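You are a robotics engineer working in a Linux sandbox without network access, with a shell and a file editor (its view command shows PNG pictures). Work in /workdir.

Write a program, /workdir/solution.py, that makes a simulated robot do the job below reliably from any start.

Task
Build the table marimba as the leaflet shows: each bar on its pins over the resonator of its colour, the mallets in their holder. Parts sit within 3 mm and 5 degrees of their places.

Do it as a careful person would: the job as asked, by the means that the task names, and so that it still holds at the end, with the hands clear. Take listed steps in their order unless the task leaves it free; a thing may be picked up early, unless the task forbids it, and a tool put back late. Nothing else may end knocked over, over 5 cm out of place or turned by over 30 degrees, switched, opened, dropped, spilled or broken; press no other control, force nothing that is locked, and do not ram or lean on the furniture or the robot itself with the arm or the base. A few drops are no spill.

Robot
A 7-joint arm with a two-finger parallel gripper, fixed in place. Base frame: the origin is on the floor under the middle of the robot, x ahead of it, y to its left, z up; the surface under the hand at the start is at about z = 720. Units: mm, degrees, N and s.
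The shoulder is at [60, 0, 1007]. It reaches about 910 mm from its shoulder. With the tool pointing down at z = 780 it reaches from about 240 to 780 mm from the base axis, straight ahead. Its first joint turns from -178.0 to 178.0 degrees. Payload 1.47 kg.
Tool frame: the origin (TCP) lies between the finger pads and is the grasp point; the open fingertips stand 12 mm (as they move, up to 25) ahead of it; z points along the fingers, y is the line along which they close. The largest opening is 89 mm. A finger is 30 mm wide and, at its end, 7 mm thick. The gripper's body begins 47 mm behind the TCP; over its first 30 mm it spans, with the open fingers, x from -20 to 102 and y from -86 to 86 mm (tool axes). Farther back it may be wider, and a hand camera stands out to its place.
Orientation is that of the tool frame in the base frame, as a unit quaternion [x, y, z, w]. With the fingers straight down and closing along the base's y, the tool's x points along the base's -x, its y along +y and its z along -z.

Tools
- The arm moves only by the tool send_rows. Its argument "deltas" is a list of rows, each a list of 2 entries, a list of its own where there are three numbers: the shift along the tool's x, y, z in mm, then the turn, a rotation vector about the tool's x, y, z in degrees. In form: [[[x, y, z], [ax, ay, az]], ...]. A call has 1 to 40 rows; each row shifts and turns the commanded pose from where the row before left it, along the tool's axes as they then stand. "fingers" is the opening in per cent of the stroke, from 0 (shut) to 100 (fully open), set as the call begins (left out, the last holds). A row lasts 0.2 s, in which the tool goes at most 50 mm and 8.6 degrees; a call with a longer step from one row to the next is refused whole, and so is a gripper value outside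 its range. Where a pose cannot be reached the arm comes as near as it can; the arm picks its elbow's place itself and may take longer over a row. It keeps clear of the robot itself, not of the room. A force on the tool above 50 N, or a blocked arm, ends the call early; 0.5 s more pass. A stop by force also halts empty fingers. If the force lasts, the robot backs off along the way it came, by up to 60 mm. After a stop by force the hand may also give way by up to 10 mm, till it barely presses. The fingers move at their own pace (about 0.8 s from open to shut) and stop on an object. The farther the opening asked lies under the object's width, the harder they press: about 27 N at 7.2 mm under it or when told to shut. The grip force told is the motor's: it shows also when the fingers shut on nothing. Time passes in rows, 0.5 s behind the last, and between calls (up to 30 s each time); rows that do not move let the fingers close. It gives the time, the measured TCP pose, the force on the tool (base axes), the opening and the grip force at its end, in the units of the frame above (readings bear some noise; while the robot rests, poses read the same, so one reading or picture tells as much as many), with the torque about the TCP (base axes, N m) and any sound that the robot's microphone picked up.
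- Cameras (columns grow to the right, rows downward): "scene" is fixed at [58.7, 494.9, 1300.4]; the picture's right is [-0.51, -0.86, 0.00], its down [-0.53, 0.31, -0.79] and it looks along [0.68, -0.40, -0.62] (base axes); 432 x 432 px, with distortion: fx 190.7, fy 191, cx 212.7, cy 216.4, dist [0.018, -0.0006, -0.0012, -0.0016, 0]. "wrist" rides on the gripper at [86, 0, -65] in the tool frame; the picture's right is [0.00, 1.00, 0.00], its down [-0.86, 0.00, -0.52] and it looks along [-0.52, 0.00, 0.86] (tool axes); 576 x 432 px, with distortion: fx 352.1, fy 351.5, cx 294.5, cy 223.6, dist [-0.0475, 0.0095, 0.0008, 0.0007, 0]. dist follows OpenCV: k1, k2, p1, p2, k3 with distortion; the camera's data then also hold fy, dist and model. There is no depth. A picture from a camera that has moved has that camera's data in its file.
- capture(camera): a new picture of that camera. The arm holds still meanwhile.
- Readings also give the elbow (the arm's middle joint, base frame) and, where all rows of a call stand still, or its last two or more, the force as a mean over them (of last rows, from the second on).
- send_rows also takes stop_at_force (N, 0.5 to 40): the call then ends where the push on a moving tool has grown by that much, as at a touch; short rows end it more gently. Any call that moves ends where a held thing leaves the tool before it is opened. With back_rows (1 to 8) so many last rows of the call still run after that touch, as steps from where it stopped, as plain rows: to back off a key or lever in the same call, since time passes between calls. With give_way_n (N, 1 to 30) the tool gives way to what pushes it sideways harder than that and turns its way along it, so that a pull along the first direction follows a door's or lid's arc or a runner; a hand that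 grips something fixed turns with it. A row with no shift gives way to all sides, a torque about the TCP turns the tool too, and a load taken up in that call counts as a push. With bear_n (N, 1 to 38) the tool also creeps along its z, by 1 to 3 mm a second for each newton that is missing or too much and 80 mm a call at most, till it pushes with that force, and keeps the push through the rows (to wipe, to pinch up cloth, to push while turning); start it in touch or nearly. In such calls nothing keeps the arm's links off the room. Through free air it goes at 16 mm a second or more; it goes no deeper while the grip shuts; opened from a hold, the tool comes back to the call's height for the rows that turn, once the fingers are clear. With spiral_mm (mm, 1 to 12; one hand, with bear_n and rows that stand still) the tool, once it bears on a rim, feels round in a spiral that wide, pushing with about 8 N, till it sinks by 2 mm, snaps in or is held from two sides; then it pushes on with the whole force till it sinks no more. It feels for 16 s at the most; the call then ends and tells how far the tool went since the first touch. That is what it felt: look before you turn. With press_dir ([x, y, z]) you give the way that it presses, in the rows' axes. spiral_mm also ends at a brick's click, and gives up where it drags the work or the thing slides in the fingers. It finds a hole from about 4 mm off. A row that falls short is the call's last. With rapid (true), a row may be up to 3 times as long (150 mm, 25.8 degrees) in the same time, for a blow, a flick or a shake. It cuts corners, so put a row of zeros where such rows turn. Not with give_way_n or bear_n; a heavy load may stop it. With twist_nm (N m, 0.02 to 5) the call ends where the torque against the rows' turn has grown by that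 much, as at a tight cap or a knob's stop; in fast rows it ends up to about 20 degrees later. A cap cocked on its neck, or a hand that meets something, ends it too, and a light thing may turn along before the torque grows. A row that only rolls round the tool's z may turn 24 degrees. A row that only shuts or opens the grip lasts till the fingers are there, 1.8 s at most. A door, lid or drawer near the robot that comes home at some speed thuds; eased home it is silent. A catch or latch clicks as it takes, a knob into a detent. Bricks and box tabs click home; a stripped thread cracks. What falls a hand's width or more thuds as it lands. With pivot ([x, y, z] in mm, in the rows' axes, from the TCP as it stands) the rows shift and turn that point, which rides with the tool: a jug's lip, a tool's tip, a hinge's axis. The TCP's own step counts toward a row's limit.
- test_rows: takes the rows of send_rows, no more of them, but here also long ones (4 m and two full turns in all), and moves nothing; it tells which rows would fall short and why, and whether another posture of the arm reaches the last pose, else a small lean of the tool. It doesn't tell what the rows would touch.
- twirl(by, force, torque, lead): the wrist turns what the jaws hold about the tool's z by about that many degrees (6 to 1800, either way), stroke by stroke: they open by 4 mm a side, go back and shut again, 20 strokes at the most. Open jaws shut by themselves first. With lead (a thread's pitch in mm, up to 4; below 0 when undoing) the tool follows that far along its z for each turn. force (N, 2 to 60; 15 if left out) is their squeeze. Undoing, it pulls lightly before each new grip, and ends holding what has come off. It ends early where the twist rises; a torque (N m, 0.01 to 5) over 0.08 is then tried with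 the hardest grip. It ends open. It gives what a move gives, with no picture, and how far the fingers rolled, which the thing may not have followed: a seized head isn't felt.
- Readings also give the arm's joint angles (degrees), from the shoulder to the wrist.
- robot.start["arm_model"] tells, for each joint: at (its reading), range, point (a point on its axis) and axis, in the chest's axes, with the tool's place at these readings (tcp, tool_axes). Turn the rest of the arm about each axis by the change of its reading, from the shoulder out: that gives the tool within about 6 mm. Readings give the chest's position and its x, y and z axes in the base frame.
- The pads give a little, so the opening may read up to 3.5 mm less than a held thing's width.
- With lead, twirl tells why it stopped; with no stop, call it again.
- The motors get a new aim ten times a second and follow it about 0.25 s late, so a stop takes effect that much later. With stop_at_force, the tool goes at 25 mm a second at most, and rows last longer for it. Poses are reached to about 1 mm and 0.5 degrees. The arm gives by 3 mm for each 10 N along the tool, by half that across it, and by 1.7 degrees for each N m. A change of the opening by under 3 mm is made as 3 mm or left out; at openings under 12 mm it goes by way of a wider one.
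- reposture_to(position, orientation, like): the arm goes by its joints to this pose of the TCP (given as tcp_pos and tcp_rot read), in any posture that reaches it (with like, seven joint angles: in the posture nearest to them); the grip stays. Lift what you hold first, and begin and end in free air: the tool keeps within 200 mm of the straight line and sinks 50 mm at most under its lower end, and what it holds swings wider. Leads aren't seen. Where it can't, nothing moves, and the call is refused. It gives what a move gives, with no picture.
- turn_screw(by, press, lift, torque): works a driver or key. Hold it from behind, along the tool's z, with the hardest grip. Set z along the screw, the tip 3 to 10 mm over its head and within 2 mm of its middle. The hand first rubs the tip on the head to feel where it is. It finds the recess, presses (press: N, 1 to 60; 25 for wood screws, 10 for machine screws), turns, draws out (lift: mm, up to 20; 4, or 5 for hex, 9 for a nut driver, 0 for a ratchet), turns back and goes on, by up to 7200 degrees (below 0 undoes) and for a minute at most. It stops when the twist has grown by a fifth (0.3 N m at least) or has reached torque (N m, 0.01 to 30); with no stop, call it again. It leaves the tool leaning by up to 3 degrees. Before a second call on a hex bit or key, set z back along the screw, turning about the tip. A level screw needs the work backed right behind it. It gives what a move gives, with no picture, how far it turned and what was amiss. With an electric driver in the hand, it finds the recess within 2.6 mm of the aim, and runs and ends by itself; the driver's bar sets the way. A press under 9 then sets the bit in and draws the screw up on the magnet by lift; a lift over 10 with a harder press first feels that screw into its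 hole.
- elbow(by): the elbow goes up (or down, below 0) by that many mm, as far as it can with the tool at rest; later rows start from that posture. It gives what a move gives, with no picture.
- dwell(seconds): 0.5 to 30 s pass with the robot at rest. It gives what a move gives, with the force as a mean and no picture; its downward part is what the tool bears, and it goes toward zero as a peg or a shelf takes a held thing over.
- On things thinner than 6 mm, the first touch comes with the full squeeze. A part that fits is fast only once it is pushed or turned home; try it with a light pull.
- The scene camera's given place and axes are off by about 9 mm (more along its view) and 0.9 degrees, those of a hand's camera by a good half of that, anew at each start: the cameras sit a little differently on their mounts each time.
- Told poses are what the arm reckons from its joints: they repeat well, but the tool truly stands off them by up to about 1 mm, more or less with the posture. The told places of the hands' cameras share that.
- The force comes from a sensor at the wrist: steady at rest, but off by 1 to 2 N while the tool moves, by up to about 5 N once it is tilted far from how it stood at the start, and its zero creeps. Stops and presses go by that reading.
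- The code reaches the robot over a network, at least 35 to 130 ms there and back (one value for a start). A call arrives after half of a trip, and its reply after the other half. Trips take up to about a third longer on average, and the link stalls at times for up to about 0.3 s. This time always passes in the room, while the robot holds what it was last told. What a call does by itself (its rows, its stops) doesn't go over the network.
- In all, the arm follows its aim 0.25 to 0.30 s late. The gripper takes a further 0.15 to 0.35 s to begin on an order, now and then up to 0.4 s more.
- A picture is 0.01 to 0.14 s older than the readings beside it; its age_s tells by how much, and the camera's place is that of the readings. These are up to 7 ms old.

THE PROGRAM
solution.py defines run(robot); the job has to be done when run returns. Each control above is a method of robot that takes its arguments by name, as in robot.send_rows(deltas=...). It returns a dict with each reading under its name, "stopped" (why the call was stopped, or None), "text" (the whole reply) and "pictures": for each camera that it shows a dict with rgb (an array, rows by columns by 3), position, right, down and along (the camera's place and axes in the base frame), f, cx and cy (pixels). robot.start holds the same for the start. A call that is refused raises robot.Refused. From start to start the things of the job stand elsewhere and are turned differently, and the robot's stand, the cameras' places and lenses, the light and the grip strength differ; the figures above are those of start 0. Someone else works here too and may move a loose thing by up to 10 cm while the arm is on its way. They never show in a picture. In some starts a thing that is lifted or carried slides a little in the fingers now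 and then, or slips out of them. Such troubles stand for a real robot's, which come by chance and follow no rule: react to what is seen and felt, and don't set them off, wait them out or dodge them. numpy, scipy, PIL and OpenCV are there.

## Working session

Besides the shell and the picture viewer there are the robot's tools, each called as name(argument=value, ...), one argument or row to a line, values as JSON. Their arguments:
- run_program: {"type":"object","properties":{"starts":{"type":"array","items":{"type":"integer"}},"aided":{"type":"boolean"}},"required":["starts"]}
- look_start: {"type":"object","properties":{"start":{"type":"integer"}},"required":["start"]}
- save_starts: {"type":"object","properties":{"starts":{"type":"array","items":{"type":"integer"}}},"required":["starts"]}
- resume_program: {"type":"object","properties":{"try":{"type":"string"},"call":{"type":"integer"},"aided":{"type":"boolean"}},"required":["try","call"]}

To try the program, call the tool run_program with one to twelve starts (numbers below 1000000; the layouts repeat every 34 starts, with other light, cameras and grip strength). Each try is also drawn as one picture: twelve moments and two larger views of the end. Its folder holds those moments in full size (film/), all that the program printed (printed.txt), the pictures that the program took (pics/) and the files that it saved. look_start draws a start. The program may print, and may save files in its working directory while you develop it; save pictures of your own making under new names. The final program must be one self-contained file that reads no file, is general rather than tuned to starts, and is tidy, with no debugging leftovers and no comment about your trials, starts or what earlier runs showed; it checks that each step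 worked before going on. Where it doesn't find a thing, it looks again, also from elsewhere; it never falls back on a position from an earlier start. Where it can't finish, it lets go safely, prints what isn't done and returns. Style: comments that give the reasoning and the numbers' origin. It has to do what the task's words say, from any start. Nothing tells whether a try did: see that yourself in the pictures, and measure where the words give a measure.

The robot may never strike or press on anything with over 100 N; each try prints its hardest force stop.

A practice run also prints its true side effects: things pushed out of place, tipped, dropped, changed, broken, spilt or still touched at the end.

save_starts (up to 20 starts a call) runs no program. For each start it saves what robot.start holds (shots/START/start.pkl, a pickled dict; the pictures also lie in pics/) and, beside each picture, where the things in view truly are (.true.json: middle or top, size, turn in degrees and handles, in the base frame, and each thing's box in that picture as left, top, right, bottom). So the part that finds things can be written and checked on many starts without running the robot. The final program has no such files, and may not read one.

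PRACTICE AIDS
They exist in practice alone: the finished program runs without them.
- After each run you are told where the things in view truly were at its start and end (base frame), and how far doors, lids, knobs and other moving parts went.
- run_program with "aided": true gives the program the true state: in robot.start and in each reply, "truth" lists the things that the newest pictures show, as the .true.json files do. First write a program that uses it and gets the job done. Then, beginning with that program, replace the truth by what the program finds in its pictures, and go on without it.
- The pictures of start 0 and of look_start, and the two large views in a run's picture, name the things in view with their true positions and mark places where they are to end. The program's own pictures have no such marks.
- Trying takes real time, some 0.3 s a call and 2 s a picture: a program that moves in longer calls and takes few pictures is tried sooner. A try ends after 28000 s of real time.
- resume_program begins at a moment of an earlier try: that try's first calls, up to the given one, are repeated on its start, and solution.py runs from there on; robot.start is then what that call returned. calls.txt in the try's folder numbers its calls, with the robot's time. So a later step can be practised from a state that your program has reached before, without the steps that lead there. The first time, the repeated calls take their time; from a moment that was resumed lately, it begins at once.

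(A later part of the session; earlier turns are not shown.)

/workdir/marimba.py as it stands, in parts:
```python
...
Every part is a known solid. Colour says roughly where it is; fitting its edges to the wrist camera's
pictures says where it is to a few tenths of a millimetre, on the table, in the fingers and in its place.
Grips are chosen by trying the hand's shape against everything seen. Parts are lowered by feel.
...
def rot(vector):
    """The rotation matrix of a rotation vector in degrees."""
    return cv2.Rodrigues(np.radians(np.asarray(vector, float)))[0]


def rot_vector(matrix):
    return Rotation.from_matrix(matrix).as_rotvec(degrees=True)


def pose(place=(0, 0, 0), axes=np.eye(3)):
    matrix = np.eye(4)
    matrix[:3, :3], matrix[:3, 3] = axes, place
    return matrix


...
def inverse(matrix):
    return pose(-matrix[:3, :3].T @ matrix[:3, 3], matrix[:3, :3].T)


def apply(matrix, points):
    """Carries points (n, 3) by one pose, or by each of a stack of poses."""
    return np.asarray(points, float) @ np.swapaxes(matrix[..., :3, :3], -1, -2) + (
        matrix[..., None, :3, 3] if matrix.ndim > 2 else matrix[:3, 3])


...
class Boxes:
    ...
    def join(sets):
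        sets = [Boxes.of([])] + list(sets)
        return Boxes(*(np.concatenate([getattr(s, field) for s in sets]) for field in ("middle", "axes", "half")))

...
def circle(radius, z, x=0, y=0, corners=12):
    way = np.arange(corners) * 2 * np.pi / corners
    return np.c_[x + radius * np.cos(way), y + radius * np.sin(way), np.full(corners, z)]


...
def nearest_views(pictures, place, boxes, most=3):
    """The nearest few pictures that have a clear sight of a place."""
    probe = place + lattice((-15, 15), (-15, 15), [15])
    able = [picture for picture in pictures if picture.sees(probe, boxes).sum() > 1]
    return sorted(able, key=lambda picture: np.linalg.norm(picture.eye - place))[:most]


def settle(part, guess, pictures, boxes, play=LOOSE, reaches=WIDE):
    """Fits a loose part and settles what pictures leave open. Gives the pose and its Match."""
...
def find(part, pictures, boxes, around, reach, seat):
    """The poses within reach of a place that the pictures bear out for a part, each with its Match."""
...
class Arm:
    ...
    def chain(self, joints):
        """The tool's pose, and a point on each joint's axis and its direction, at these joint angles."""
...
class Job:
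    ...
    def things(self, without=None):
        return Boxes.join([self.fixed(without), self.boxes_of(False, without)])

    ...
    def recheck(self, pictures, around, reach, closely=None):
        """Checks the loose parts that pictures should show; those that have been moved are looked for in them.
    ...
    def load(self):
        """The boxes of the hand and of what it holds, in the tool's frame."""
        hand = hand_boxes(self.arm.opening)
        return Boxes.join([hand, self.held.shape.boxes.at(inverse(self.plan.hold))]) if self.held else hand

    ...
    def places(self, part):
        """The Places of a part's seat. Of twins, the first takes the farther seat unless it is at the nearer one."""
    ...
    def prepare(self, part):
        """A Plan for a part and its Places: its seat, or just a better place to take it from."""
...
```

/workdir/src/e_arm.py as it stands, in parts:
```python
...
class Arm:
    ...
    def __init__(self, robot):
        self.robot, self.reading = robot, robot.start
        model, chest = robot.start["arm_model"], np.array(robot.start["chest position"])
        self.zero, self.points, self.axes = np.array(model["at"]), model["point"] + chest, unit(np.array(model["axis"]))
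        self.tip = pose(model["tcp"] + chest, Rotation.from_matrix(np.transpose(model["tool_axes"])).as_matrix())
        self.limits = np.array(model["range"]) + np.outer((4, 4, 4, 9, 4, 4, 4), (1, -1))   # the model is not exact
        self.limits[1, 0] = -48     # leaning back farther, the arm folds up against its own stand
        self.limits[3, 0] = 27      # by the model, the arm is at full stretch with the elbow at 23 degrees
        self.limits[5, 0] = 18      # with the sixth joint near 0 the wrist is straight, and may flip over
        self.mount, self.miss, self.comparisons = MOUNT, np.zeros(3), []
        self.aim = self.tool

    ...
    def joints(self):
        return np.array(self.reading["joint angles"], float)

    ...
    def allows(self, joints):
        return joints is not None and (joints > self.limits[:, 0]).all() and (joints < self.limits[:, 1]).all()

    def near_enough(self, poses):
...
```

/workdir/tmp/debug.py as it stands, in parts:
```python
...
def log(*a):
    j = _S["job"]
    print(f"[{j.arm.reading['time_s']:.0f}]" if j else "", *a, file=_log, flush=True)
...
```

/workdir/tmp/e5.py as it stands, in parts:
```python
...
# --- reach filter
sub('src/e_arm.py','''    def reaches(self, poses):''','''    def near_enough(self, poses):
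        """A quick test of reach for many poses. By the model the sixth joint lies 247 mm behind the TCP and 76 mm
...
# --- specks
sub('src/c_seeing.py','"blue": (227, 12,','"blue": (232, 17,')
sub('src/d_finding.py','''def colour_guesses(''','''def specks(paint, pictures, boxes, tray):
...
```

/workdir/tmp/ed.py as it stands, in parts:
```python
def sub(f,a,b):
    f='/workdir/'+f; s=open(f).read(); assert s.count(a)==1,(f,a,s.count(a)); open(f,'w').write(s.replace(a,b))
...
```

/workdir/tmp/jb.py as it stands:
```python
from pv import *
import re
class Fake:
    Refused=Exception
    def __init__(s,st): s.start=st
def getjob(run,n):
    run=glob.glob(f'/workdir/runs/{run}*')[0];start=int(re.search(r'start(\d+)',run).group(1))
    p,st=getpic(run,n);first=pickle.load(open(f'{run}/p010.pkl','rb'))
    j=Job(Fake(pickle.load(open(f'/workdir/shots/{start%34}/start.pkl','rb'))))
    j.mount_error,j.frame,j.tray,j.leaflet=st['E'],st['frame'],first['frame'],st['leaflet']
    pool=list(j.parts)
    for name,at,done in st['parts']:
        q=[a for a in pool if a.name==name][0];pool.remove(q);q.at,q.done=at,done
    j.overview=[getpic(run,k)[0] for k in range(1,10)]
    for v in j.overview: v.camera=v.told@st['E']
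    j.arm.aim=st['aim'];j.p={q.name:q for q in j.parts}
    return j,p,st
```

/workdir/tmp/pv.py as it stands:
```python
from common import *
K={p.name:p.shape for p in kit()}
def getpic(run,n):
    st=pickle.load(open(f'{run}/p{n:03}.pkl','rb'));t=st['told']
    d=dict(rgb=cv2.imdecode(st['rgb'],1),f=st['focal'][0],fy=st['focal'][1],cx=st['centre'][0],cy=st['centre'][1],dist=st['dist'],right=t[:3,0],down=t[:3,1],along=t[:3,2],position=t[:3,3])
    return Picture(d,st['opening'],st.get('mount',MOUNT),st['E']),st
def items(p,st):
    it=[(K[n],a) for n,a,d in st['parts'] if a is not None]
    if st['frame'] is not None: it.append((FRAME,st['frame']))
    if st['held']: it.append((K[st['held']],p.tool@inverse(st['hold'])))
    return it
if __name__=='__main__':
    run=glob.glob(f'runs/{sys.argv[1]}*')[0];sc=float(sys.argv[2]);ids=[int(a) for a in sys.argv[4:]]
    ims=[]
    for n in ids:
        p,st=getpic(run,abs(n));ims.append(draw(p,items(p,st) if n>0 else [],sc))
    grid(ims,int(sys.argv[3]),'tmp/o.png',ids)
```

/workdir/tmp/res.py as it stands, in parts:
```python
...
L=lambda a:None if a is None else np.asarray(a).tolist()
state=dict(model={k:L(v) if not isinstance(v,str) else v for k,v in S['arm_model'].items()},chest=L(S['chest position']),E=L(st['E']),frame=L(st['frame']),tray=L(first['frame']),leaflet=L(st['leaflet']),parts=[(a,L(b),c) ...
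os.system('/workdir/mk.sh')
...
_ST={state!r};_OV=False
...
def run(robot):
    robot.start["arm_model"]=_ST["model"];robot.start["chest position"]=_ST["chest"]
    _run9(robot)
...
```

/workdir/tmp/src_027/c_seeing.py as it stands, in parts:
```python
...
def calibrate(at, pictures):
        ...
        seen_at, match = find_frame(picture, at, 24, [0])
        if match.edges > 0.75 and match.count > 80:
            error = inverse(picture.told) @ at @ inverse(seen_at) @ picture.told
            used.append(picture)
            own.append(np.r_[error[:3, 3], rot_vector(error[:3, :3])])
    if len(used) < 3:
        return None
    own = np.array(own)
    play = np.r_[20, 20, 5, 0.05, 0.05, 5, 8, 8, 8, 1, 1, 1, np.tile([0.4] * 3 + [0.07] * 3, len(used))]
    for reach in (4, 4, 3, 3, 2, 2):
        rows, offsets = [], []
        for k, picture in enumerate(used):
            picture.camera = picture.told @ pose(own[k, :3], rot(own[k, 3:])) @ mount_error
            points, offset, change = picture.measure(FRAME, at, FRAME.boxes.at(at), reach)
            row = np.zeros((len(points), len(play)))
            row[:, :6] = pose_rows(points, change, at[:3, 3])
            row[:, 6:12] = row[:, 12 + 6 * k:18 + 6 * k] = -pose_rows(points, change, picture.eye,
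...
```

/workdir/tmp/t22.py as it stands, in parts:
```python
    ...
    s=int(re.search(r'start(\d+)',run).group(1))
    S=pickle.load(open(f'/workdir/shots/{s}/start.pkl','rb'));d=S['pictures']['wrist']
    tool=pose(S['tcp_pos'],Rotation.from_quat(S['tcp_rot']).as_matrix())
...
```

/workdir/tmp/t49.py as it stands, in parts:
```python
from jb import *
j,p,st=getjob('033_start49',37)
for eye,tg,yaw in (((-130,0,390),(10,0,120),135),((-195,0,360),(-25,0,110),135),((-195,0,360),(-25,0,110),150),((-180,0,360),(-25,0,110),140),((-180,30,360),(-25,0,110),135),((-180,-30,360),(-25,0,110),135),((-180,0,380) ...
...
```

```bash
cd /workdir && grep -h "\] frame" runs/037*/log.txt runs/033*/log.txt | cut -c1-75; grep -B3 -A14 "FRAME 1 \[0" runs/037_start111/log.txt | cut -c1-150 | head -30; sed -n '/^\[239\] RED RES/,/^\[301\]/p' runs/037_start104/log.txt | cut -c1-150;  sed -n '/^\[559\] TEAL BAR/,/^\[584\]/p' runs/037_start108/log.txt | cut -c1-150 | head; grep -v "swing\|REFUSED\|sits" runs/037_start113/log.txt | sed -n '/ORANGE BAR/,/GREEN BAR/p' | cut -c1-150 | head -60
```

```text
[28] frame [626.69  16.13 720.29] [ 0.   -0.02  0.02] E [ 0.28 -0.58  8.69 
[47] frame [525.76 -34.97 719.07] [ 0.02 -0.01 -0.06] E [ 0.19 -3.49 -3.56 
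[27] frame [574.05  15.51 719.92] [-0.01  0.03  0.06] E [ 1.42  2.91  3.97 
[29] frame [524.51  15.1  718.97] [0.04 0.03 0.  ] E [-2.86 -1.92 -4.09 -0.
[30] frame [526.46  15.33 720.22] [ 0.01 -0.02  0.01] E [-0.71 -1.87 -2.26 
[29] frame [574.62  65.98 720.49] [0.09 0.01 0.14] E [ 3.1   1.75  1.38 -0.
[31] frame [473.78 -35.47 720.45] [ 0.03  0.02 -0.01] E [ 5.31  3.56  6.49 
[30] frame [525.02  63.92 719.08] [ 0.02 -0.01 -0.13] E [-4.52 -0.58 -2.61 
[27] frame [624.16  65.77 720.42] [0.03 0.04 0.03] E [-0.46  1.    5.06  0.
[29] frame [573.87  16.1  718.98] [0.07 0.02 0.1 ] E [-2.4   0.15 -9.58 -0.
[27] frame [575.89 -33.64 720.33] [ 0.04 -0.03  0.07] E [ 1.91 -1.49 -8.46 
[46] frame [524.36 -34.88 720.02] [ 0.01  0.02 -0.  ] E [-0.51 -0.83 -6.42 
[27] frame [575.36 -35.1  719.16] [-0.04  0.02 -0.04] E [ 4.98  1.78 -0.63 
[44] frame [525.35 -35.56 719.67] [0.01 0.   0.05] E [-1.4  -0.81 -5.69  0.
[26] frame [574.94 -85.66 720.33] [-0.    0.02  0.01] E [-3.34  0.61 -3.51 
[28] frame [474.7   63.64 719.85] [-0.01  0.02 -0.1 ] E [-2.93  1.06 -2.64 
[26] frame [574.94  14.77 719.47] [0.01 0.02 0.03] E [-1.69  3.16 -4.82  0.
[27] frame [523.91 114.1  719.66] [-0.02  0.04 -0.07] E [-1.77 -2.56 -5.65 
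[26] frame [574.43  14.15 719.59] [ 0.02  0.04 -0.02] E [-0.31  3.79 -8.1  
[31] frame [574.74  64.96 720.94] [-0.    0.    0.01] E [-1.34 -1.32  4.67 
[28] frame [624.6   64.86 719.72] [ 0.    0.01 -0.  ] E [ 0.85 -1.   -3.11 
[47] frame [524.99 -34.57 719.67] [ 0.01 -0.   -0.02] E [-2.64 -1.03 -9.93 
[26] frame [575.54  15.13 720.07] [0.04 0.01 0.04] E [-5.76  2.31  6.65 -0.
[29] frame [475.65  14.09 720.43] [ 0.01 -0.02 -0.04] E [-4.18  0.57  4.25 
[509]   took: width 27.9 21.8 F [-0.4, 0.0, -0.6]
[515]   pic 64 lag [ 0.03  0.39  0.66  0.15 -0.07  0.15] q [  3.  11.  -1. 111.   0.  58.   1.]
[515]   held: change [ 0.24 -0.19 -0.52 -0.04 -0.15 -0.09] edges 0.90 paint 1.00 n 84
[515]   FRAME 1 [0. 0. 0.] total [ 0.19  0.11 -0.07]
[520]   lowered [ 0.59 -0.22  0.4   0.12  0.13  0.17] F [-0.4, 0.0, 0.6] T [0.01, -0.03, 0.01]
[523]   pic 65 lag [-0.47 -0.29 -0.29  0.1   0.09  0.23] q [  3.   8.  -1. 107.   0.  64.   1.]
[523]   sits green bar 1 edges 0.92 n 96 [ 0.16  0.1  -0.03  0.   -0.02  0.21]
[525]   pic 66 lag [ 0.03 -0.05  0.38 -0.05 -0.25  0.17] q [ 20. -20.   0. 134. -16.  41. -33.]
[528]   pic 67 lag [ 0.47  0.14 -0.03 -0.04 -0.01 -0.12] q [ -13.  -16.   -2.  129.   27.   66. -162.]
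[533]   pic 68 lag [ 0.14 -0.41  0.63 -0.05  0.05 -0.17] q [-25. -19.   1. 129.  16.  46.  30.]
[533]   sits red bar 3 edges 0.92 n 323 [-0.48  0.25  0.22 -0.01  0.04  0.26]
[533]   sits orange bar 3 edges 0.94 n 313 [-0.45  0.13  0.15  0.01  0.03  0.09]
[533]   sits yellow bar 3 edges 0.93 n 295 [ 0.12  0.26  0.11 -0.    0.05  0.07]
[533]   sits green bar 3 edges 0.97 n 275 [0.56 0.27 0.06 0.   0.03 0.18]
[533] TEAL BAR [476. 422. 741.] cost 2.7 w28/42 tilt 6/0 drop 0 final True hold [ 0.    0.   24.14]
[539]   pic 69 lag [-0.19  0.07  0.08  0.09 -0.04 -0.1 ] q [ 47.  28.   0. 102.  -6.  47.  39.]
[539]   approach: moved [-0.07  0.05 -0.02 -0.03 -0.13 -0.02]
[547]   took: width 27.9 21.8 F [-0.7, -0.4, -0.4]
[239] RED RESONATOR [735. 291. 736.] cost 1.6 w26/40 tilt 4/12 drop 0 final False hold [-24.83   0.   -62.88]
[244]   pic 28 lag [-0.03  0.07 -0.16  0.13  0.05 -0.09] q [28. 50.  0. 64. -4. 64. 44.]
[244]   approach: moved [-0.68 -0.18 -0.36 -0.05 -0.35  0.13]
[253]   ! take the fingers did not close on the red resonator as they should
[257]   pic 29 lag [-0.11 -0.21  0.38 -0.17 -0.25  0.01] q [ 19. -20.   1. 134. -16.  41. -33.]
[260]   pic 30 lag [-0.45 -0.12 -0.18 -0.12 -0.12 -0.07] q [ -13.  -16.   -2.  129.   27.   66. -162.]
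[265]   pic 31 lag [-0.32 -0.04 -0.15  0.11  0.04  0.03] q [-25. -19.   1. 129.  17.  46.  30.]
[265]   sits orange resonator 3 edges 0.97 n 180 [-0.01 -0.4  -0.06 -0.02 -0.01  0.48]
[265]   sits yellow resonator 3 edges 0.97 n 190 [-0.01 -0.   -0.03 -0.01 -0.01  0.41]
[265]   sits green resonator 3 edges 0.95 n 216 [-0.12 -0.51 -0.02 -0.01  0.    0.2 ]
[265]   sits teal resonator 3 edges 0.97 n 212 [ 0.46 -0.1   0.02 -0.   -0.    0.55]
[265]   sits blue resonator 3 edges 0.97 n 140 [ 0.39 -0.21  0.03 -0.   -0.    0.48]
[265]   sits purple resonator 3 edges 0.95 n 74 [ 0.6   0.13  0.01 -0.    0.   -0.2 ]
[269]   pic 32 lag [-0.04  0.66  0.02 -0.08  0.23  0.21] q [ 24.  -3.   4. 122. -46.  36. 122.]
[274]   pic 33 lag [ 0.17 -0.07 -0.4   0.03  0.01  0.11] q [  19.   -4.    1.  124.   45.   32. -118.]
[274]   located; missing []
[274] RED RESONATOR [792. 295. 737.] cost 1.7 w26/40 tilt 12/12 drop 0 final False hold [-24.83   0.   -62.88]
[280]   pic 34 lag [ 0.   -0.61 -0.15 -0.02 -0.04  0.06] q [  27.   54.    2.   60.  -12.   57. -132.]
[280]   approach: moved [ 0.4   0.67 -0.   -0.    0.   -0.05]
[287]   took: width 26.0 21.2 F [-0.5, -0.4, -1.7]
[293]   pic 35 lag [-0.24  0.2   0.02  0.08 -0.25  0.07] q [ 60.  56.   2.  58. -11.  73. -44.]
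[293]   held: change [-0.13 -0.15  0.38  0.06  0.35 -0.08] edges 0.89 paint 1.00 n 86
[298]   lowered [ 0.28  1.    0.68  0.03 -0.04  0.18] F [-0.7, -0.2, -0.3] T [-0.01, -0.1, 0.02]
[301]   pic 36 lag [-0.26  0.24 -0.34 -0.01  0.09  0.22] q [ 60.  55.   3.  56. -12.  78. -44.]
[559] TEAL BAR [373. 434. 736.] cost 2.7 w28/42 tilt 15/0 drop 0 final True hold [ 0.    0.   24.14]
[568]   pic 65 lag [-0.35  0.06  0.29 -0.09  0.14  0.05] q [ 52.  38.   3.  83.  -2.  74. -70.]
[568]   approach: moved [ 0.4  -0.04 -0.05  0.16  0.28 -0.19]
[577]   ! take the fingers did not close on the teal bar as they should
[577] BLUE BAR [ 304. -439.  740.] cost 3.5 w28/42 tilt 21/10 drop 0 final True hold [-48.8    0.    24.98]
[585]   pic 66 lag [-0.18 -0.04 -0.39 -0.04 -0.19  0.09] q [-62.  43.  -4.  76.   1.  82.  59.]
[585]   located; missing []
[585]   approach: moved [ 2.05 -0.06 -0.81  0.71 -0.25  0.8 ]
[592]   took: width 28.1 27.9 F [0.2, 0.4, -0.2]
[598]   pic 67 lag [-0.4  -0.49  0.22 -0.21  0.04  0.04] q [-14.  11.   1. 108.  -3.  70. -13.]
[473] ORANGE BAR [277. 305. 731.] cost 3.9 w28/42 tilt 20/0 drop 0 final True hold [ 0.    0.   26.14]
[479]   pic 57 lag [ 0.18  0.11 -0.28  0.01  0.03  0.21] q [ 60.  -9.   5. 156. -36.  31.   9.]
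[479]   approach: moved [-0.19 -0.55 -0.07  0.08  0.05 -0.14]
[485]   ! take the fingers met something on their way to the orange bar
[485] YELLOW BAR [440. 168. 735.] NO PLAN
[485]   ! approach the hand finds no room to take the yellow bar
[485] GREEN BAR [ 392. -295.  742.] cost 1.3 w28/42 tilt 10/10 drop 0 final True hold [ 3.84  0.   21.8 ]
[534] ORANGE BAR [266. 334. 726.] cost 3.6 w28/35 tilt 0/0 drop 0 final True hold [ 0.    0.   24.14]
[543]   pic 66 lag [ 0.08  0.24 -0.15  0.14 -0.03  0.08] q [ 53.  -1.   5. 144.   0.  37. 149.]
[543]   approach: moved [-0.37 -0.22 -0.   -0.    0.    0.02]
[550]   took: width 28.1 27.6 F [0.1, -0.6, -0.2]
[557]   pic 67 lag [ 0.16  0.08  0.38 -0.13  0.04  0.07] q [ 21.   2. -15. 121.   1.  56.   6.]
[557]   held: change [ 0.04  0.13  0.26 -0.01 -0.    0.02] edges 0.90 paint 0.50 n 77
[562]   lowered [ 0.57 -0.13  0.67 -0.14 -0.01  0.  ] F [-0.4, -0.3, 0.7] T [0.06, -0.04, 0.01]
[565]   pic 68 lag [ 0.38  0.04  0.22 -0.13 -0.04  0.06] q [ 21.   0. -14. 117.  -0.  63.   7.]
[565] YELLOW BAR [433. 176. 739.] cost 6.4 w28/35 tilt 20/0 drop 0 final True hold [-58.96   0.    26.14]
[592]   ! travel there is no free way
[592]   ! approach there is no free way
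[597]   pic 69 lag [-0.03  0.33 -0.27 -0.13  0.2  -0.01] q [ 16. -33.  -1. 144. -13.  43. -40.]
[601]   pic 70 lag [-0.27 -0.16 -0.47  0.16  0.18 -0.01] q [ -22.  -22.   -2.  133.   26.   72. -170.]
[605]   pic 71 lag [ 0.19 -0.47 -0.08  0.06 -0.2  -0.09] q [-33. -23.  -0. 131.  20.  50.  19.]
[605] YELLOW BAR [433. 176. 739.] cost 9.4 w28/35 tilt 20/0 drop 0 final True hold [-58.96   0.    26.14]
[630]   ! travel there is no free way
[630]   ! approach there is no free way
[636]   pic 72 lag [-0.6  -0.19 -0.04  0.08  0.2  -0.15] q [ 16. -33.  -0. 144. -12.  43. -40.]
[639]   pic 73 lag [-0.27 -0.67 -0.84 -0.21  0.17  0.05] q [ -22.  -22.   -3.  133.   25.   72. -170.]
[644]   pic 74 lag [ 0.02 -0.2  -0.32  0.16  0.11  0.2 ] q [-33. -22.  -1. 131.  20.  51.  19.]
[644] YELLOW BAR [433. 176. 739.] cost 12.4 w28/35 tilt 20/0 drop 0 final True hold [-58.96   0.    26.14]
[658]   pic 75 lag [ 0.04  0.53 -0.06  0.03  0.16  0.05] q [-26. -17.  45. 156.  51.  41. 158.]
[658]   approach: moved [ 0.4   0.79  0.17  0.1   0.17 -0.31]
[664]   took: width 28.1 28.1 F [0.2, -0.1, -0.2]
[672]   pic 76 lag [ 0.26 -0.19  0.1  -0.04  0.15 -0.06] q [  0.  12.   1. 108.  -0.  60.   1.]
[672]   held: change [-0.22  0.07 -0.34 -0.06  0.14  0.09] edges 0.91 paint 0.97 n 52
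[676]   lowered [ 0.28 -0.15 -0.37  0.04  0.19 -0.07] F [-1.6, -0.4, 5.3] T [0.1, 0.18, 0.03]
[680]   pic 77 lag [-0.03  0.02  0.26  0.03  0.21 -0.07] q [ -0.  11.   1. 104.  -0.  65.   1.]
[682]   pic 78 lag [-0.94  0.3  -0.08  0.02 -0.1  -0.06] q [ 15. -34.   1. 144. -12.  43. -41.]
[685]   pic 79 lag [ 0.24 -0.25  0.33 -0.1  -0.01 -0.18] q [ -23.  -22.   -2.  133.   26.   72. -170.]
[690]   pic 80 lag [ 0.14  0.2  -0.17 -0.08 -0.1   0.02] q [-33. -23.  -0. 131.  20.  50.  19.]
[690] TEAL BAR [453. 397. 739.] cost 2.8 w28/42 tilt 16/0 drop 0 final True hold [18.    0.   24.14]
[699]   pic 81 lag [-0.37 -0.27 -0.08  0.22  0.13 -0.  ] q [47. 43.  1. 75. -3. 78. 84.]
[699]   approach: moved [ 1.01 -0.12 -0.05 -0.02 -0.01 -2.03]
[706]   took: width 28.1 27.5 F [-0.3, -0.3, -0.7]
[712]   pic 82 lag [ 0.46 -0.04 -0.21 -0.12  0.28 -0.07] q [ -2.   0.  -8. 124.  -0.  56. -10.]
[712]   held: change [ 0.57  0.11 -0.29  0.    0.04 -0.02] edges 0.88 paint 0.82 n 71
[716]   lowered [ 0.18  0.32 -0.07 -0.01  0.06 -0.11] F [-0.2, -0.6, 1.2] T [0.07, 0.01, 0.01]
[719]   pic 83 lag [ 0.09  0.27  0.58 -0.03  0.01 -0.07] q [ -2.  -3.  -8. 120.  -0.  62. -10.]
[719] BLUE BAR [ 377. -433.  740.] cost 2.7 w28/42 tilt 5/0 drop 0 final True hold [ 0.    0.   24.14]
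[726]   pic 84 lag [ 0.    0.46  0.47 -0.05  0.07  0.13] q [-52.  25.   0. 106.  -4.  53.   2.]
[726]   approach: moved [-0.47  0.24  0.01 -0.19 -0.09 -0.09]
[733]   took: width 28.1 27.9 F [0.0, -0.1, -0.1]
[739]   pic 85 lag [-0.26  0.27  0.71 -0.14  0.03  0.18] q [-16.   5.   1. 118.  -0.  57. -15.]
[739]   held: change [ 0.15  0.12  0.22 -0.04  0.01  0.06] edges 0.91 paint 1.00 n 77
[744]   lowered [ 0.2  -0.49  0.45 -0.17 -0.03  0.16] F [-0.2, -0.2, 1.0] T [0.02, -0.07, 0.01]
[747]   pic 86 lag [-0.17 -0.15  0.03 -0.17 -0.05  0.11] q [-15.   2.   0. 115.  -0.  63. -15.]
[747] PURPLE BAR [366. 264. 741.] cost 2.3 w28/42 tilt 7/0 drop 0 final True hold [ 0.    0.   24.14]
[754]   pic 87 lag [-0.01  0.23 -0.39 -0.17 -0.05  0.06] q [ 30.   5.   8. 133.   5.  48.  89.]
[754]   approach: moved [-0.15 -0.04  0.02 -0.21 -0.17  0.17]
[761]   took: width 28.1 27.6 F [-0.2, -0.3, -0.1]
[767]   pic 88 lag [ 0.07 -0.05 -0.24 -0.   -0.01 -0.01] q [-15.   7.  -5. 115.   1.  57. -21.]
[767]   held: change [-0.45  0.14 -0.18  0.02 -0.03  0.09] edges 0.91 paint 0.83 n 75
```

```bash
cd /workdir && sed -n '/^\[565\] YELLOW/,/^\[597\]/p' runs/037_start113/log.txt | cut -c1-190 | head -60; sed -n '/^\[644\] YELLOW/,/^\[664\]/p' runs/037_start113/log.txt | cut -c1-190 | head -30; python - <<'E'
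import pickle,numpy as np
np.set_printoptions(precision=1,suppress=True,linewidth=200)
for s in (11,):
    S=pickle.load(open(f'shots/{s}/start.pkl','rb'));m=S['arm_model'];print(np.array(m['point']),np.array(m['range']),np.array(m['at']))
    print(S['text'][:1500])
E
```

```text
[565] YELLOW BAR [433. 176. 739.] cost 6.4 w28/35 tilt 20/0 drop 0 final True hold [-58.96   0.    26.14]
[565]   REFUSED it found no way there; nothing moved
[568]   swing 1 True None [ -3. -18.  11. 132.  22.  66.  87.] [ -3. -18.  10. 132.  21.  65.  87.]
[568]   REFUSED it found no way there; nothing moved
[569]   swing 0 True None [-15. -27.  23. 139.  32.  67. 127.] [-14. -27.  22. 139.  32.  66. 127.]
[569]   REFUSED it found no way there; nothing moved
[569]   swing 0 False None [-27. -36.  35. 147.  43.  68. 167.] [-14. -27.  22. 139.  32.  66. 127.]
[569]   swing 1 False None [-27. -36.  35. 147.  43.  68. 167.] [-14. -27.  22. 139.  32.  66. 127.]
[569]   swing 2 False None [-27. -36.  35. 147.  43.  68. 167.] [-14. -27.  22. 139.  32.  66. 127.]
[571]   REFUSED it found no way there; nothing moved
[573]   swing 1 True None [-24. -23.  18. 118.  22.  74. 156.] [-24. -23.  18. 118.  21.  74. 157.]
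[573]   REFUSED it found no way there; nothing moved
[575]   swing 0 True None [-25. -29.  26. 132.  32.  71. 162.] [-25. -29.  26. 132.  32.  71. 162.]
[575]   REFUSED it found no way there; nothing moved
[575]   swing 0 False None [-27. -36.  35. 147.  43.  68. 167.] [-25. -29.  26. 132.  32.  71. 162.]
[575]   swing 1 False None [-27. -36.  35. 147.  43.  68. 167.] [-25. -29.  26. 132.  32.  71. 162.]
[575]   swing 2 False None [-27. -36.  35. 147.  43.  68. 167.] [-25. -29.  26. 132.  32.  71. 162.]
[575]   REFUSED it found no way there; nothing moved
[576]   swing 1 True None [-29. -35.  30. 136.  37.  76. 164.] [-28. -35.  30. 136.  37.  75. 165.]
[576]   REFUSED it found no way there; nothing moved
[576]   REFUSED it found no way there; nothing moved
[576]   swing 0 False None [-31. -38.  33. 138.  40.  78. 166.] [-28. -35.  30. 136.  37.  75. 165.]
[576]   swing 1 False None [-33. -41.  35. 139.  43.  80. 167.] [-28. -35.  30. 136.  37.  75. 165.]
[576]   swing 2 False None [-33. -41.  35. 139.  43.  80. 167.] [-28. -35.  30. 136.  37.  75. 165.]
[579]   REFUSED it found no way there; nothing moved
[581]   swing 1 True None [-32. -25.  18. 115.  21.  80. 166.] [-32. -25.  17. 115.  22.  80. 166.]
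[581]   REFUSED it found no way there; nothing moved
[582]   swing 0 True None [-32. -33.  26. 127.  32.  80. 167.] [-32. -33.  26. 127.  32.  80. 167.]
[582]   REFUSED it found no way there; nothing moved
[582]   swing 0 False None [-33. -41.  35. 139.  43.  80. 167.] [-32. -33.  26. 127.  32.  80. 167.]
[582]   swing 1 False None [-33. -41.  35. 139.  43.  80. 167.] [-32. -33.  26. 127.  32.  80. 167.]
[582]   swing 2 False None [-33. -41.  35. 139.  43.  80. 167.] [-32. -33.  26. 127.  32.  80. 167.]
[584]   REFUSED it found no way there; nothing moved
[584]   REFUSED it found no way there; nothing moved
[585]   swing 0 True None [-35. -35.  28. 126.  34.  85. 167.] [-34. -35.  28. 126.  34.  84. 168.]
[585]   REFUSED it found no way there; nothing moved
[585]   swing 0 False None [-37. -38.  30. 126.  37.  88. 167.] [-34. -35.  28. 126.  34.  84. 168.]
[585]   swing 1 False None [-37. -38.  30. 126.  37.  88. 167.] [-34. -35.  28. 126.  34.  84. 168.]
[585]   swing 2 False None [-43. -43.  35. 126.  43.  95. 168.] [-34. -35.  28. 126.  34.  84. 168.]
[588]   REFUSED it found no way there; nothing moved
[589]   swing 1 True None [-40. -27.  17. 108.  21.  88. 168.] [-40. -26.  17. 108.  21.  88. 168.]
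[589]   REFUSED it found no way there; nothing moved
[590]   swing 0 True None [-41. -35.  26. 117.  32.  91. 168.] [-41. -35.  27. 117.  32.  91. 168.]
[590]   REFUSED it found no way there; nothing moved
[590]   swing 0 False None [-43. -43.  35. 126.  43.  95. 168.] [-41. -35.  27. 117.  32.  91. 168.]
[590]   swing 1 False None [-43. -43.  35. 126.  43.  95. 168.] [-41. -35.  27. 117.  32.  91. 168.]
[590]   swing 2 False None [-43. -43.  35. 126.  43.  95. 168.] [-41. -35.  27. 117.  32.  91. 168.]
[592]   ! travel there is no free way
[592]   ! approach there is no free way
[597]   pic 69 lag [-0.03  0.33 -0.27 -0.13  0.2  -0.01] q [ 16. -33.  -1. 144. -13.  43. -40.]
[644] YELLOW BAR [433. 176. 739.] cost 12.4 w28/35 tilt 20/0 drop 0 final True hold [-58.96   0.    26.14]
[644]   REFUSED it found no way there; nothing moved
[647]   swing 1 True None [-30. -29.  17. 139.  32.  60.  93.] [-30. -29.  18. 139.  32.  60.  92.]
[647]   REFUSED it found no way there; nothing moved
[649]   swing 0 True None [-29. -33.  26. 143.  38.  64. 129.] [-28. -32.  26. 143.  38.  64. 130.]
[649]   REFUSED it found no way there; nothing moved
[649]   swing 0 False None [-27. -36.  35. 147.  43.  68. 167.] [-28. -32.  26. 143.  38.  64. 130.]
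[649]   swing 1 False None [-27. -36.  35. 147.  43.  68. 167.] [-28. -32.  26. 143.  38.  64. 130.]
[649]   swing 2 False None [-27. -36.  35. 147.  43.  68. 167.] [-28. -32.  26. 143.  38.  64. 130.]
[651]   REFUSED it found no way there; nothing moved
[654]   swing 1 True None [-27. -23.  18. 118.  22.  74. 157.] [-28. -23.  18. 118.  22.  74. 157.]
[655]   swing 1 True None [-27. -36.  35. 147.  43.  68. 167.] [-26. -36.  35. 147.  43.  68. 167.]
[658]   pic 75 lag [ 0.04  0.53 -0.06  0.03  0.16  0.05] q [-26. -17.  45. 156.  51.  41. 158.]
[658]   approach: moved [ 0.4   0.79  0.17  0.1   0.17 -0.31]
[664]   took: width 28.1 28.1 F [0.2, -0.1, -0.2]
[[  60.     0.     0. ]
 [  60.     0.     0. ]
 [   5.9   50.1  283.6]
 [  51.7   27.9  296.2]
 [ 364.5 -131.2  282.9]
 [ 364.5 -131.2  282.9]
 [ 431.7 -166.8  186. ]] [[-175.  175.]
 [-116.  118.]
 [-175.  175.]
 [  -3.  181.]
 [-175.  175.]
 [ -95.  178.]
 [-175.  175.]] [-42.8 -14.6  16.5 118.9   4.2  75.1 152.1]
time_s: 0.0
tcp_pos: [431.6, -166.9, 1043.3]
tcp_rot: [0.0, 1.0, 0.0, 0.0]
force: [0.0, 0.0, 0.0]
torque: [0.0, 0.0, 0.0]
grip_width: 88.8
grasp_force: 0.1
joint angles: [-42.8, -14.6, 16.5, 118.9, 4.2, 75.1, 152.1]
elbow: [52.1, 28.0, 1302.9]
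chest position: [0.1, -0.0, 1007.0]
chest axes: [[1.0, 0.0, 0.0], [0.0, 1.0, 0.0], [0.0, 0.0, 1.0]]
```

```bash
cd /workdir/tmp && export OMP_NUM_THREADS=1 OPENBLAS_NUM_THREADS=1 && cat > t51.py <<'E'
from jb import *
j,p,st=getjob('033_start49',37)
ok=[];bad=[]
f=lambda s:np.array([float(x) for x in s.split()])
for fn in sorted(glob.glob('/workdir/runs/0[23]*/log.txt')):
    for l in open(fn):
        m=re.search(r'pic \d+ lag .* q \[(.*)\]',l)
        if m: ok.append(f(m.group(1)))
        m=re.search(r'swing (\d) (\w+) None \[(.*?)\] \[(.*?)\]',l)
        if m:
            ok.append(f(m.group(4)))
            if m.group(1)=='0' and m.group(2)=='False': bad.append(f(m.group(3)))
ok=[q for q in ok if q[1]<-25]
E=lambda qs:np.array([j.arm.chain(q)[1][3] for q in qs])
a,b=E(ok),E(bad)
im=np.full((900,900,3),255,np.uint8)
P=lambda e:(int(450-e[1]*2),int(100-e[0]*3))
for e in a: cv2.circle(im,P(e),2,(0,160,0),-1)
for e in b: cv2.circle(im,P(e),3,(0,0,255),1)
for v in range(-200,201,50):
    cv2.putText(im,str(v),(450-v*2,20),0,0.5,(0,0,0));cv2.putText(im,str(v),(0,100-v*3),0,0.5,(0,0,0))
cv2.imwrite('o.png',im)
print([ (s,pickle.load(open(f'/workdir/shots/{s}/start.pkl','rb'))['pictures']['scene']['position']) for s in range(0,34,3)])
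E
python t51.py
```

```text
[(0, array([  58.7,  494.9, 1300.4])), (3, array([  57.6,  644.2, 1299.7])), (6, array([  53.8,  493.3, 1465.7])), (9, array([ 222.1,  642.7, 1456.9])), (12, array([  56.1, -492.7, 1459.2])), (15, array([  57.1,  643.7, 1467.4])), (18, array([ 225.1,  492.7, 1466.7])), (21, array([  56.1,  494.1, 1306.4])), (24, array([  56.9,  643.2, 1459.9])), (27, array([  57.1,  494.5, 1307.4])), (30, array([ 225.5,  636.3, 1294.2])), (33, array([  57.1, -494.8, 1306.6]))]
```

View /workdir/tmp/o.png

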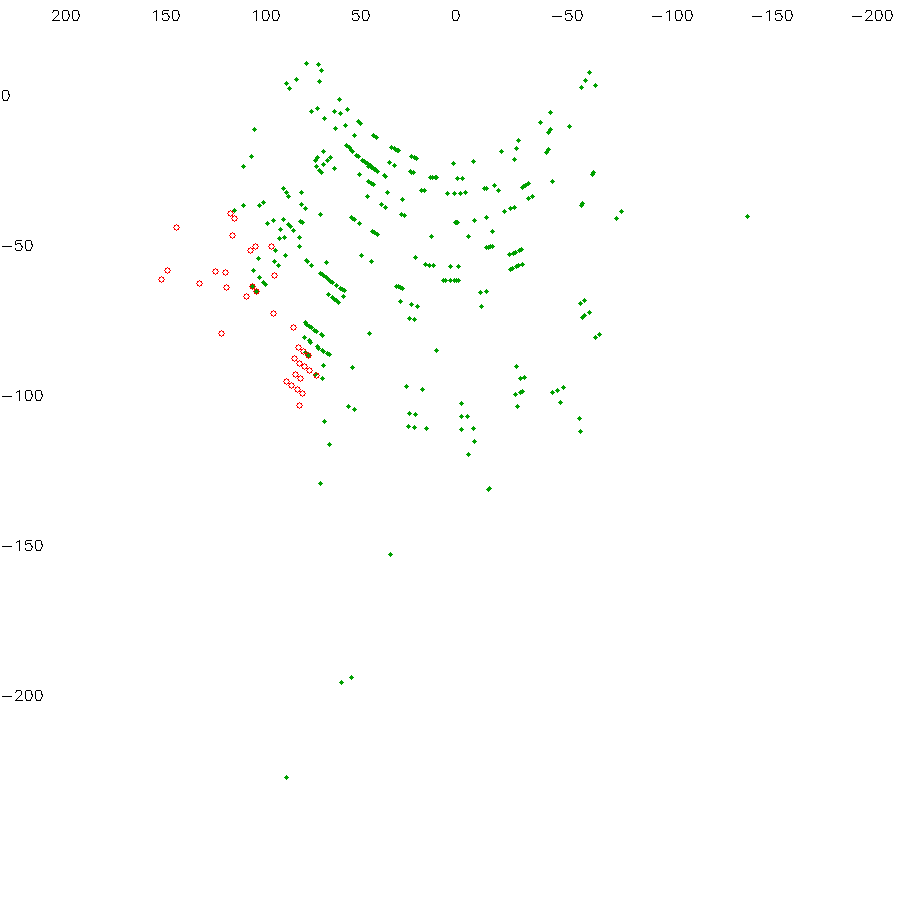

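```bash
cd /workdir/tmp && export OMP_NUM_THREADS=1 OPENBLAS_NUM_THREADS=1 && cat > e1.py <<'E'
from ed import *
sub('src/e_arm.py','''        self.mount, self.miss, self.comparisons''','''        # A mast rises from the stand's back corner, on the scene camera's side. The elbow must keep 140 mm off it.
        self.mast = np.array([-150, np.copysign(190, robot.start["pictures"]["scene"]["position"][1])])
        self.mount, self.miss, self.comparisons''')
sub('src/e_arm.py','''        return joints is not None and (joints > self.limits[:, 0]).all() and (joints < self.limits[:, 1]).all()
''','''        if joints is None or (joints < self.limits[:, 0]).any() or (joints > self.limits[:, 1]).any():
            return False
        return joints[1] > 0 or np.linalg.norm(self.chain(joints)[1][3, :2] - self.mast) > 140
''')
sub('src/c_seeing.py','play = np.r_[20, 20, 5, 0.05, 0.05, 5, 8','play = np.r_[20, 20, 5, 0.002, 0.002, 5, 8')
sub('tmp/res.py','''robot.start["chest position"]=_ST["chest"]''','''robot.start["chest position"]=_ST["chest"];robot.start["pictures"]=dict(scene=dict(position=_ST["scene"]))''')
sub('tmp/res.py','''state=dict(model=''','''state=dict(scene=L(S['pictures']['scene']['position']),model=''')
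E
python e1.py && cd .. && ./mk.sh && cd tmp && cat > t50.py <<'E'
from jb import *
import time
j,p,st=getjob('037_start107',54)
j.tray=j.frame=pose(j.tray[:3,3],rot(rot_vector(j.tray[:3,:3])[2]*Z))
part=[q for q in j.parts if q.kind=='rail' and not q.done and q.at is not None and q.at[2,3]<740][0]
for ns in ((50,51),(58,59),range(60,68),range(1,10),(71,72),(76,77)):
    pics=[getpic('/workdir/runs/037_start107',k)[0] for k in ns]
    if 1 in ns: pics=j.overview
    old=part.at;part.at=None
    for at,m in find(part,pics,j.things(),old[:3,3],250,j.places(part).goals[0]):
        print(ns,apply(inverse(j.tray),at[:3,3]).round(1),rot_vector(at[:3,:3]).round(1),round(m.edges,2),round(m.ends,2),round(m.paint,2))
    at=j.tray@pose((-243.6,-46.5,7),rot(-90*Z));v=nearest_views(pics,at[:3,3],j.things(),4)
    if v:
        at,m=settle(part,at,v,j.things())
        print('    true',len(v),apply(inverse(j.tray),at[:3,3]).round(1),rot_vector(at[:3,:3]).round(1),round(m.edges,2),round(m.ends,2),round(m.paint,2),m.count)
    part.at=old
part.at=at;pl=j.prepare(part)[0];print(pl and pl.cost)
E
python t50.py
```

```text
(50, 51) [-209.1   -3.1   16. ] [ -0.   -0.  -89.8] 0.72 0.76 0.78
    true 2 [-242.8  -44.6    7. ] [ -0.   -0.  -89.8] 0.73 0.65 0.61 684
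    true 2 [-242.3  -44.9    7. ] [ -0.   -0.  -89.6] 0.7 0.59 0.54 540
range(60, 68) [ 40.8  -0.8 137. ] [ 0.  -0.  86.7] 0.84 0.77 0.2
range(60, 68) [ 40.8  -0.8 137. ] [ 0.  -0.  86.7] 0.84 0.77 0.2
range(60, 68) [ 40.8  -0.8 137. ] [ 0.  -0.  86.7] 0.84 0.77 0.2
range(60, 68) [ 38.   -1.5 140.2] [-0.   0.  86.3] 0.62 0.58 0.91
range(60, 68) [ 40.3  -0.9 137.8] [ 0.  -0.  86.7] 0.84 0.8 1.0
range(60, 68) [ 44.1  -4.  130.9] [ 2.1 -3.9 88.7] 0.55 0.57 0.95
    true 3 [-243.6  -46.4    7. ] [  0.   -0.  -89.9] 0.72 0.72 0.46 792
range(1, 10) [-209.9   -4.7   16. ] [  0.    0.  -89.8] 0.82 0.76 1.0
range(1, 10) [-243.7  -46.3    7. ] [ -0.    0.  -89.9] 0.74 0.86 0.72
    true 4 [-243.7  -46.3    7. ] [ -0.    0.  -89.9] 0.74 0.85 0.72 1136
(71, 72) [-243.8  -45.5    7. ] [  0.    0.  -90.2] 0.68 0.85 0.97
    true 2 [-242.9  -45.4    7. ] [  0.    0.  -89.7] 0.64 0.59 0.72 545
    true 2 [-242.3  -44.9    7. ] [  0.    0.  -89.6] 0.72 0.56 0.58 546
7.531922496216437
```

```bash
cd /workdir/tmp && export OMP_NUM_THREADS=1 OPENBLAS_NUM_THREADS=1 && cat > t52.py <<'E'
from jb import *
for run in sorted(glob.glob('/workdir/runs/03[37]_*')):
    L=open(run+'/log.txt').read().split('\n');out=[]
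    for i,l in enumerate(L):
        if re.search(r'\] (RAIL|PANEL).*cost',l):
            k=i+1
            while 'pic' not in L[k] and k<i+80: k+=1
            n=int(re.search(r'pic (\d+)',L[k]).group(1))
            j,p,st=getjob(os.path.basename(run),n)
            pos=np.array([float(x) for x in re.search(r'\] \w+ \[(.*?)\]',l).group(1).split()])
            part=min((q for q in j.parts if q.at is not None),key=lambda q:np.linalg.norm(q.at[:3,3]-pos))
            j.recheck([p],part.at[:3,3],1,part) if 0 else None
            at,m=settle(part,part.at,[p],j.things(part),(5,5,0.3,0.7,0.7,6))
            out.append(f"{part.kind[0]} {m.edges:.2f}/{m.paint:.2f}/{m.count}{'' if m.confirms else ' NO'}")
    print(os.path.basename(run),' | '.join(out))
E
python t52.py 2>&1 | tail -26
```

```text
033_start44 p 0.93/1.00/51 | r 0.95/0.20/233 | r 0.96/0.20/229
033_start49 p 0.95/1.00/69 | r 0.91/0.20/232 | r 0.91/0.20/231
033_start52 p 0.94/1.00/67 | r 0.94/0.20/233 | r 0.96/0.20/229
033_start55 p 0.94/1.00/67 | r 0.95/0.20/233 | r 0.96/0.20/230
033_start59 p 0.94/1.00/67 | r 0.95/0.20/233 | r 0.94/0.20/228
033_start60 p 0.95/1.00/69 | r 0.94/0.20/235 | r 0.94/0.20/230
033_start64 p 0.94/1.00/67 | r 0.96/0.20/232 | r 0.96/0.20/228
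033_start66 p 0.90/1.00/67 | r 0.97/0.20/228 | r 0.98/0.20/224
033_start76 p 0.95/1.00/69 | r 0.96/0.20/234 | r 0.94/0.20/228
033_start79 p 0.95/1.00/69 | r 0.92/0.20/237 | r 0.91/0.20/233
033_start91 p 0.89/1.00/34 | p 0.89/1.00/33 | p 0.89/1.00/32 | r 0.94/0.20/229 | r 0.90/0.20/212
033_start95 p 0.93/1.00/54 | r 0.94/0.20/229 | r 0.93/0.20/254 | r 0.96/0.20/188
037_start102 p 0.94/1.00/62 | r 0.90/0.20/228 | r 0.88/0.20/212
037_start103 p 0.95/1.00/69 | r 0.91/0.20/232 | r 0.90/0.20/230
037_start104 p 0.90/1.00/65 | r 0.95/0.20/228 | r 0.94/0.20/212
037_start105 p 0.95/1.00/69 | r 0.94/0.20/233 | r 0.94/0.20/229
037_start106 p 0.93/1.00/67 | r 0.96/0.20/232 | r 0.96/0.20/226
037_start107 p 0.94/1.00/67 | r 0.83/0.20/217 NO | r 0.86/0.20/225
037_start108 p 0.89/1.00/34 | r 0.88/0.20/229 | r 0.90/0.20/232
037_start109 p 0.94/1.00/60 | r 0.94/0.20/233 | r 0.94/0.20/229
037_start110 p 0.87/1.00/67 | r 0.96/0.20/228 | r 0.97/0.20/212
037_start111 p 0.95/1.00/69 | r 0.87/0.20/235 | r 0.90/0.20/231
037_start112 p 0.95/1.00/69 | r 0.96/0.20/233 | r 0.97/0.20/231
037_start113 p 0.95/1.00/69 | r 0.92/0.20/232 | r 0.94/0.20/228
```

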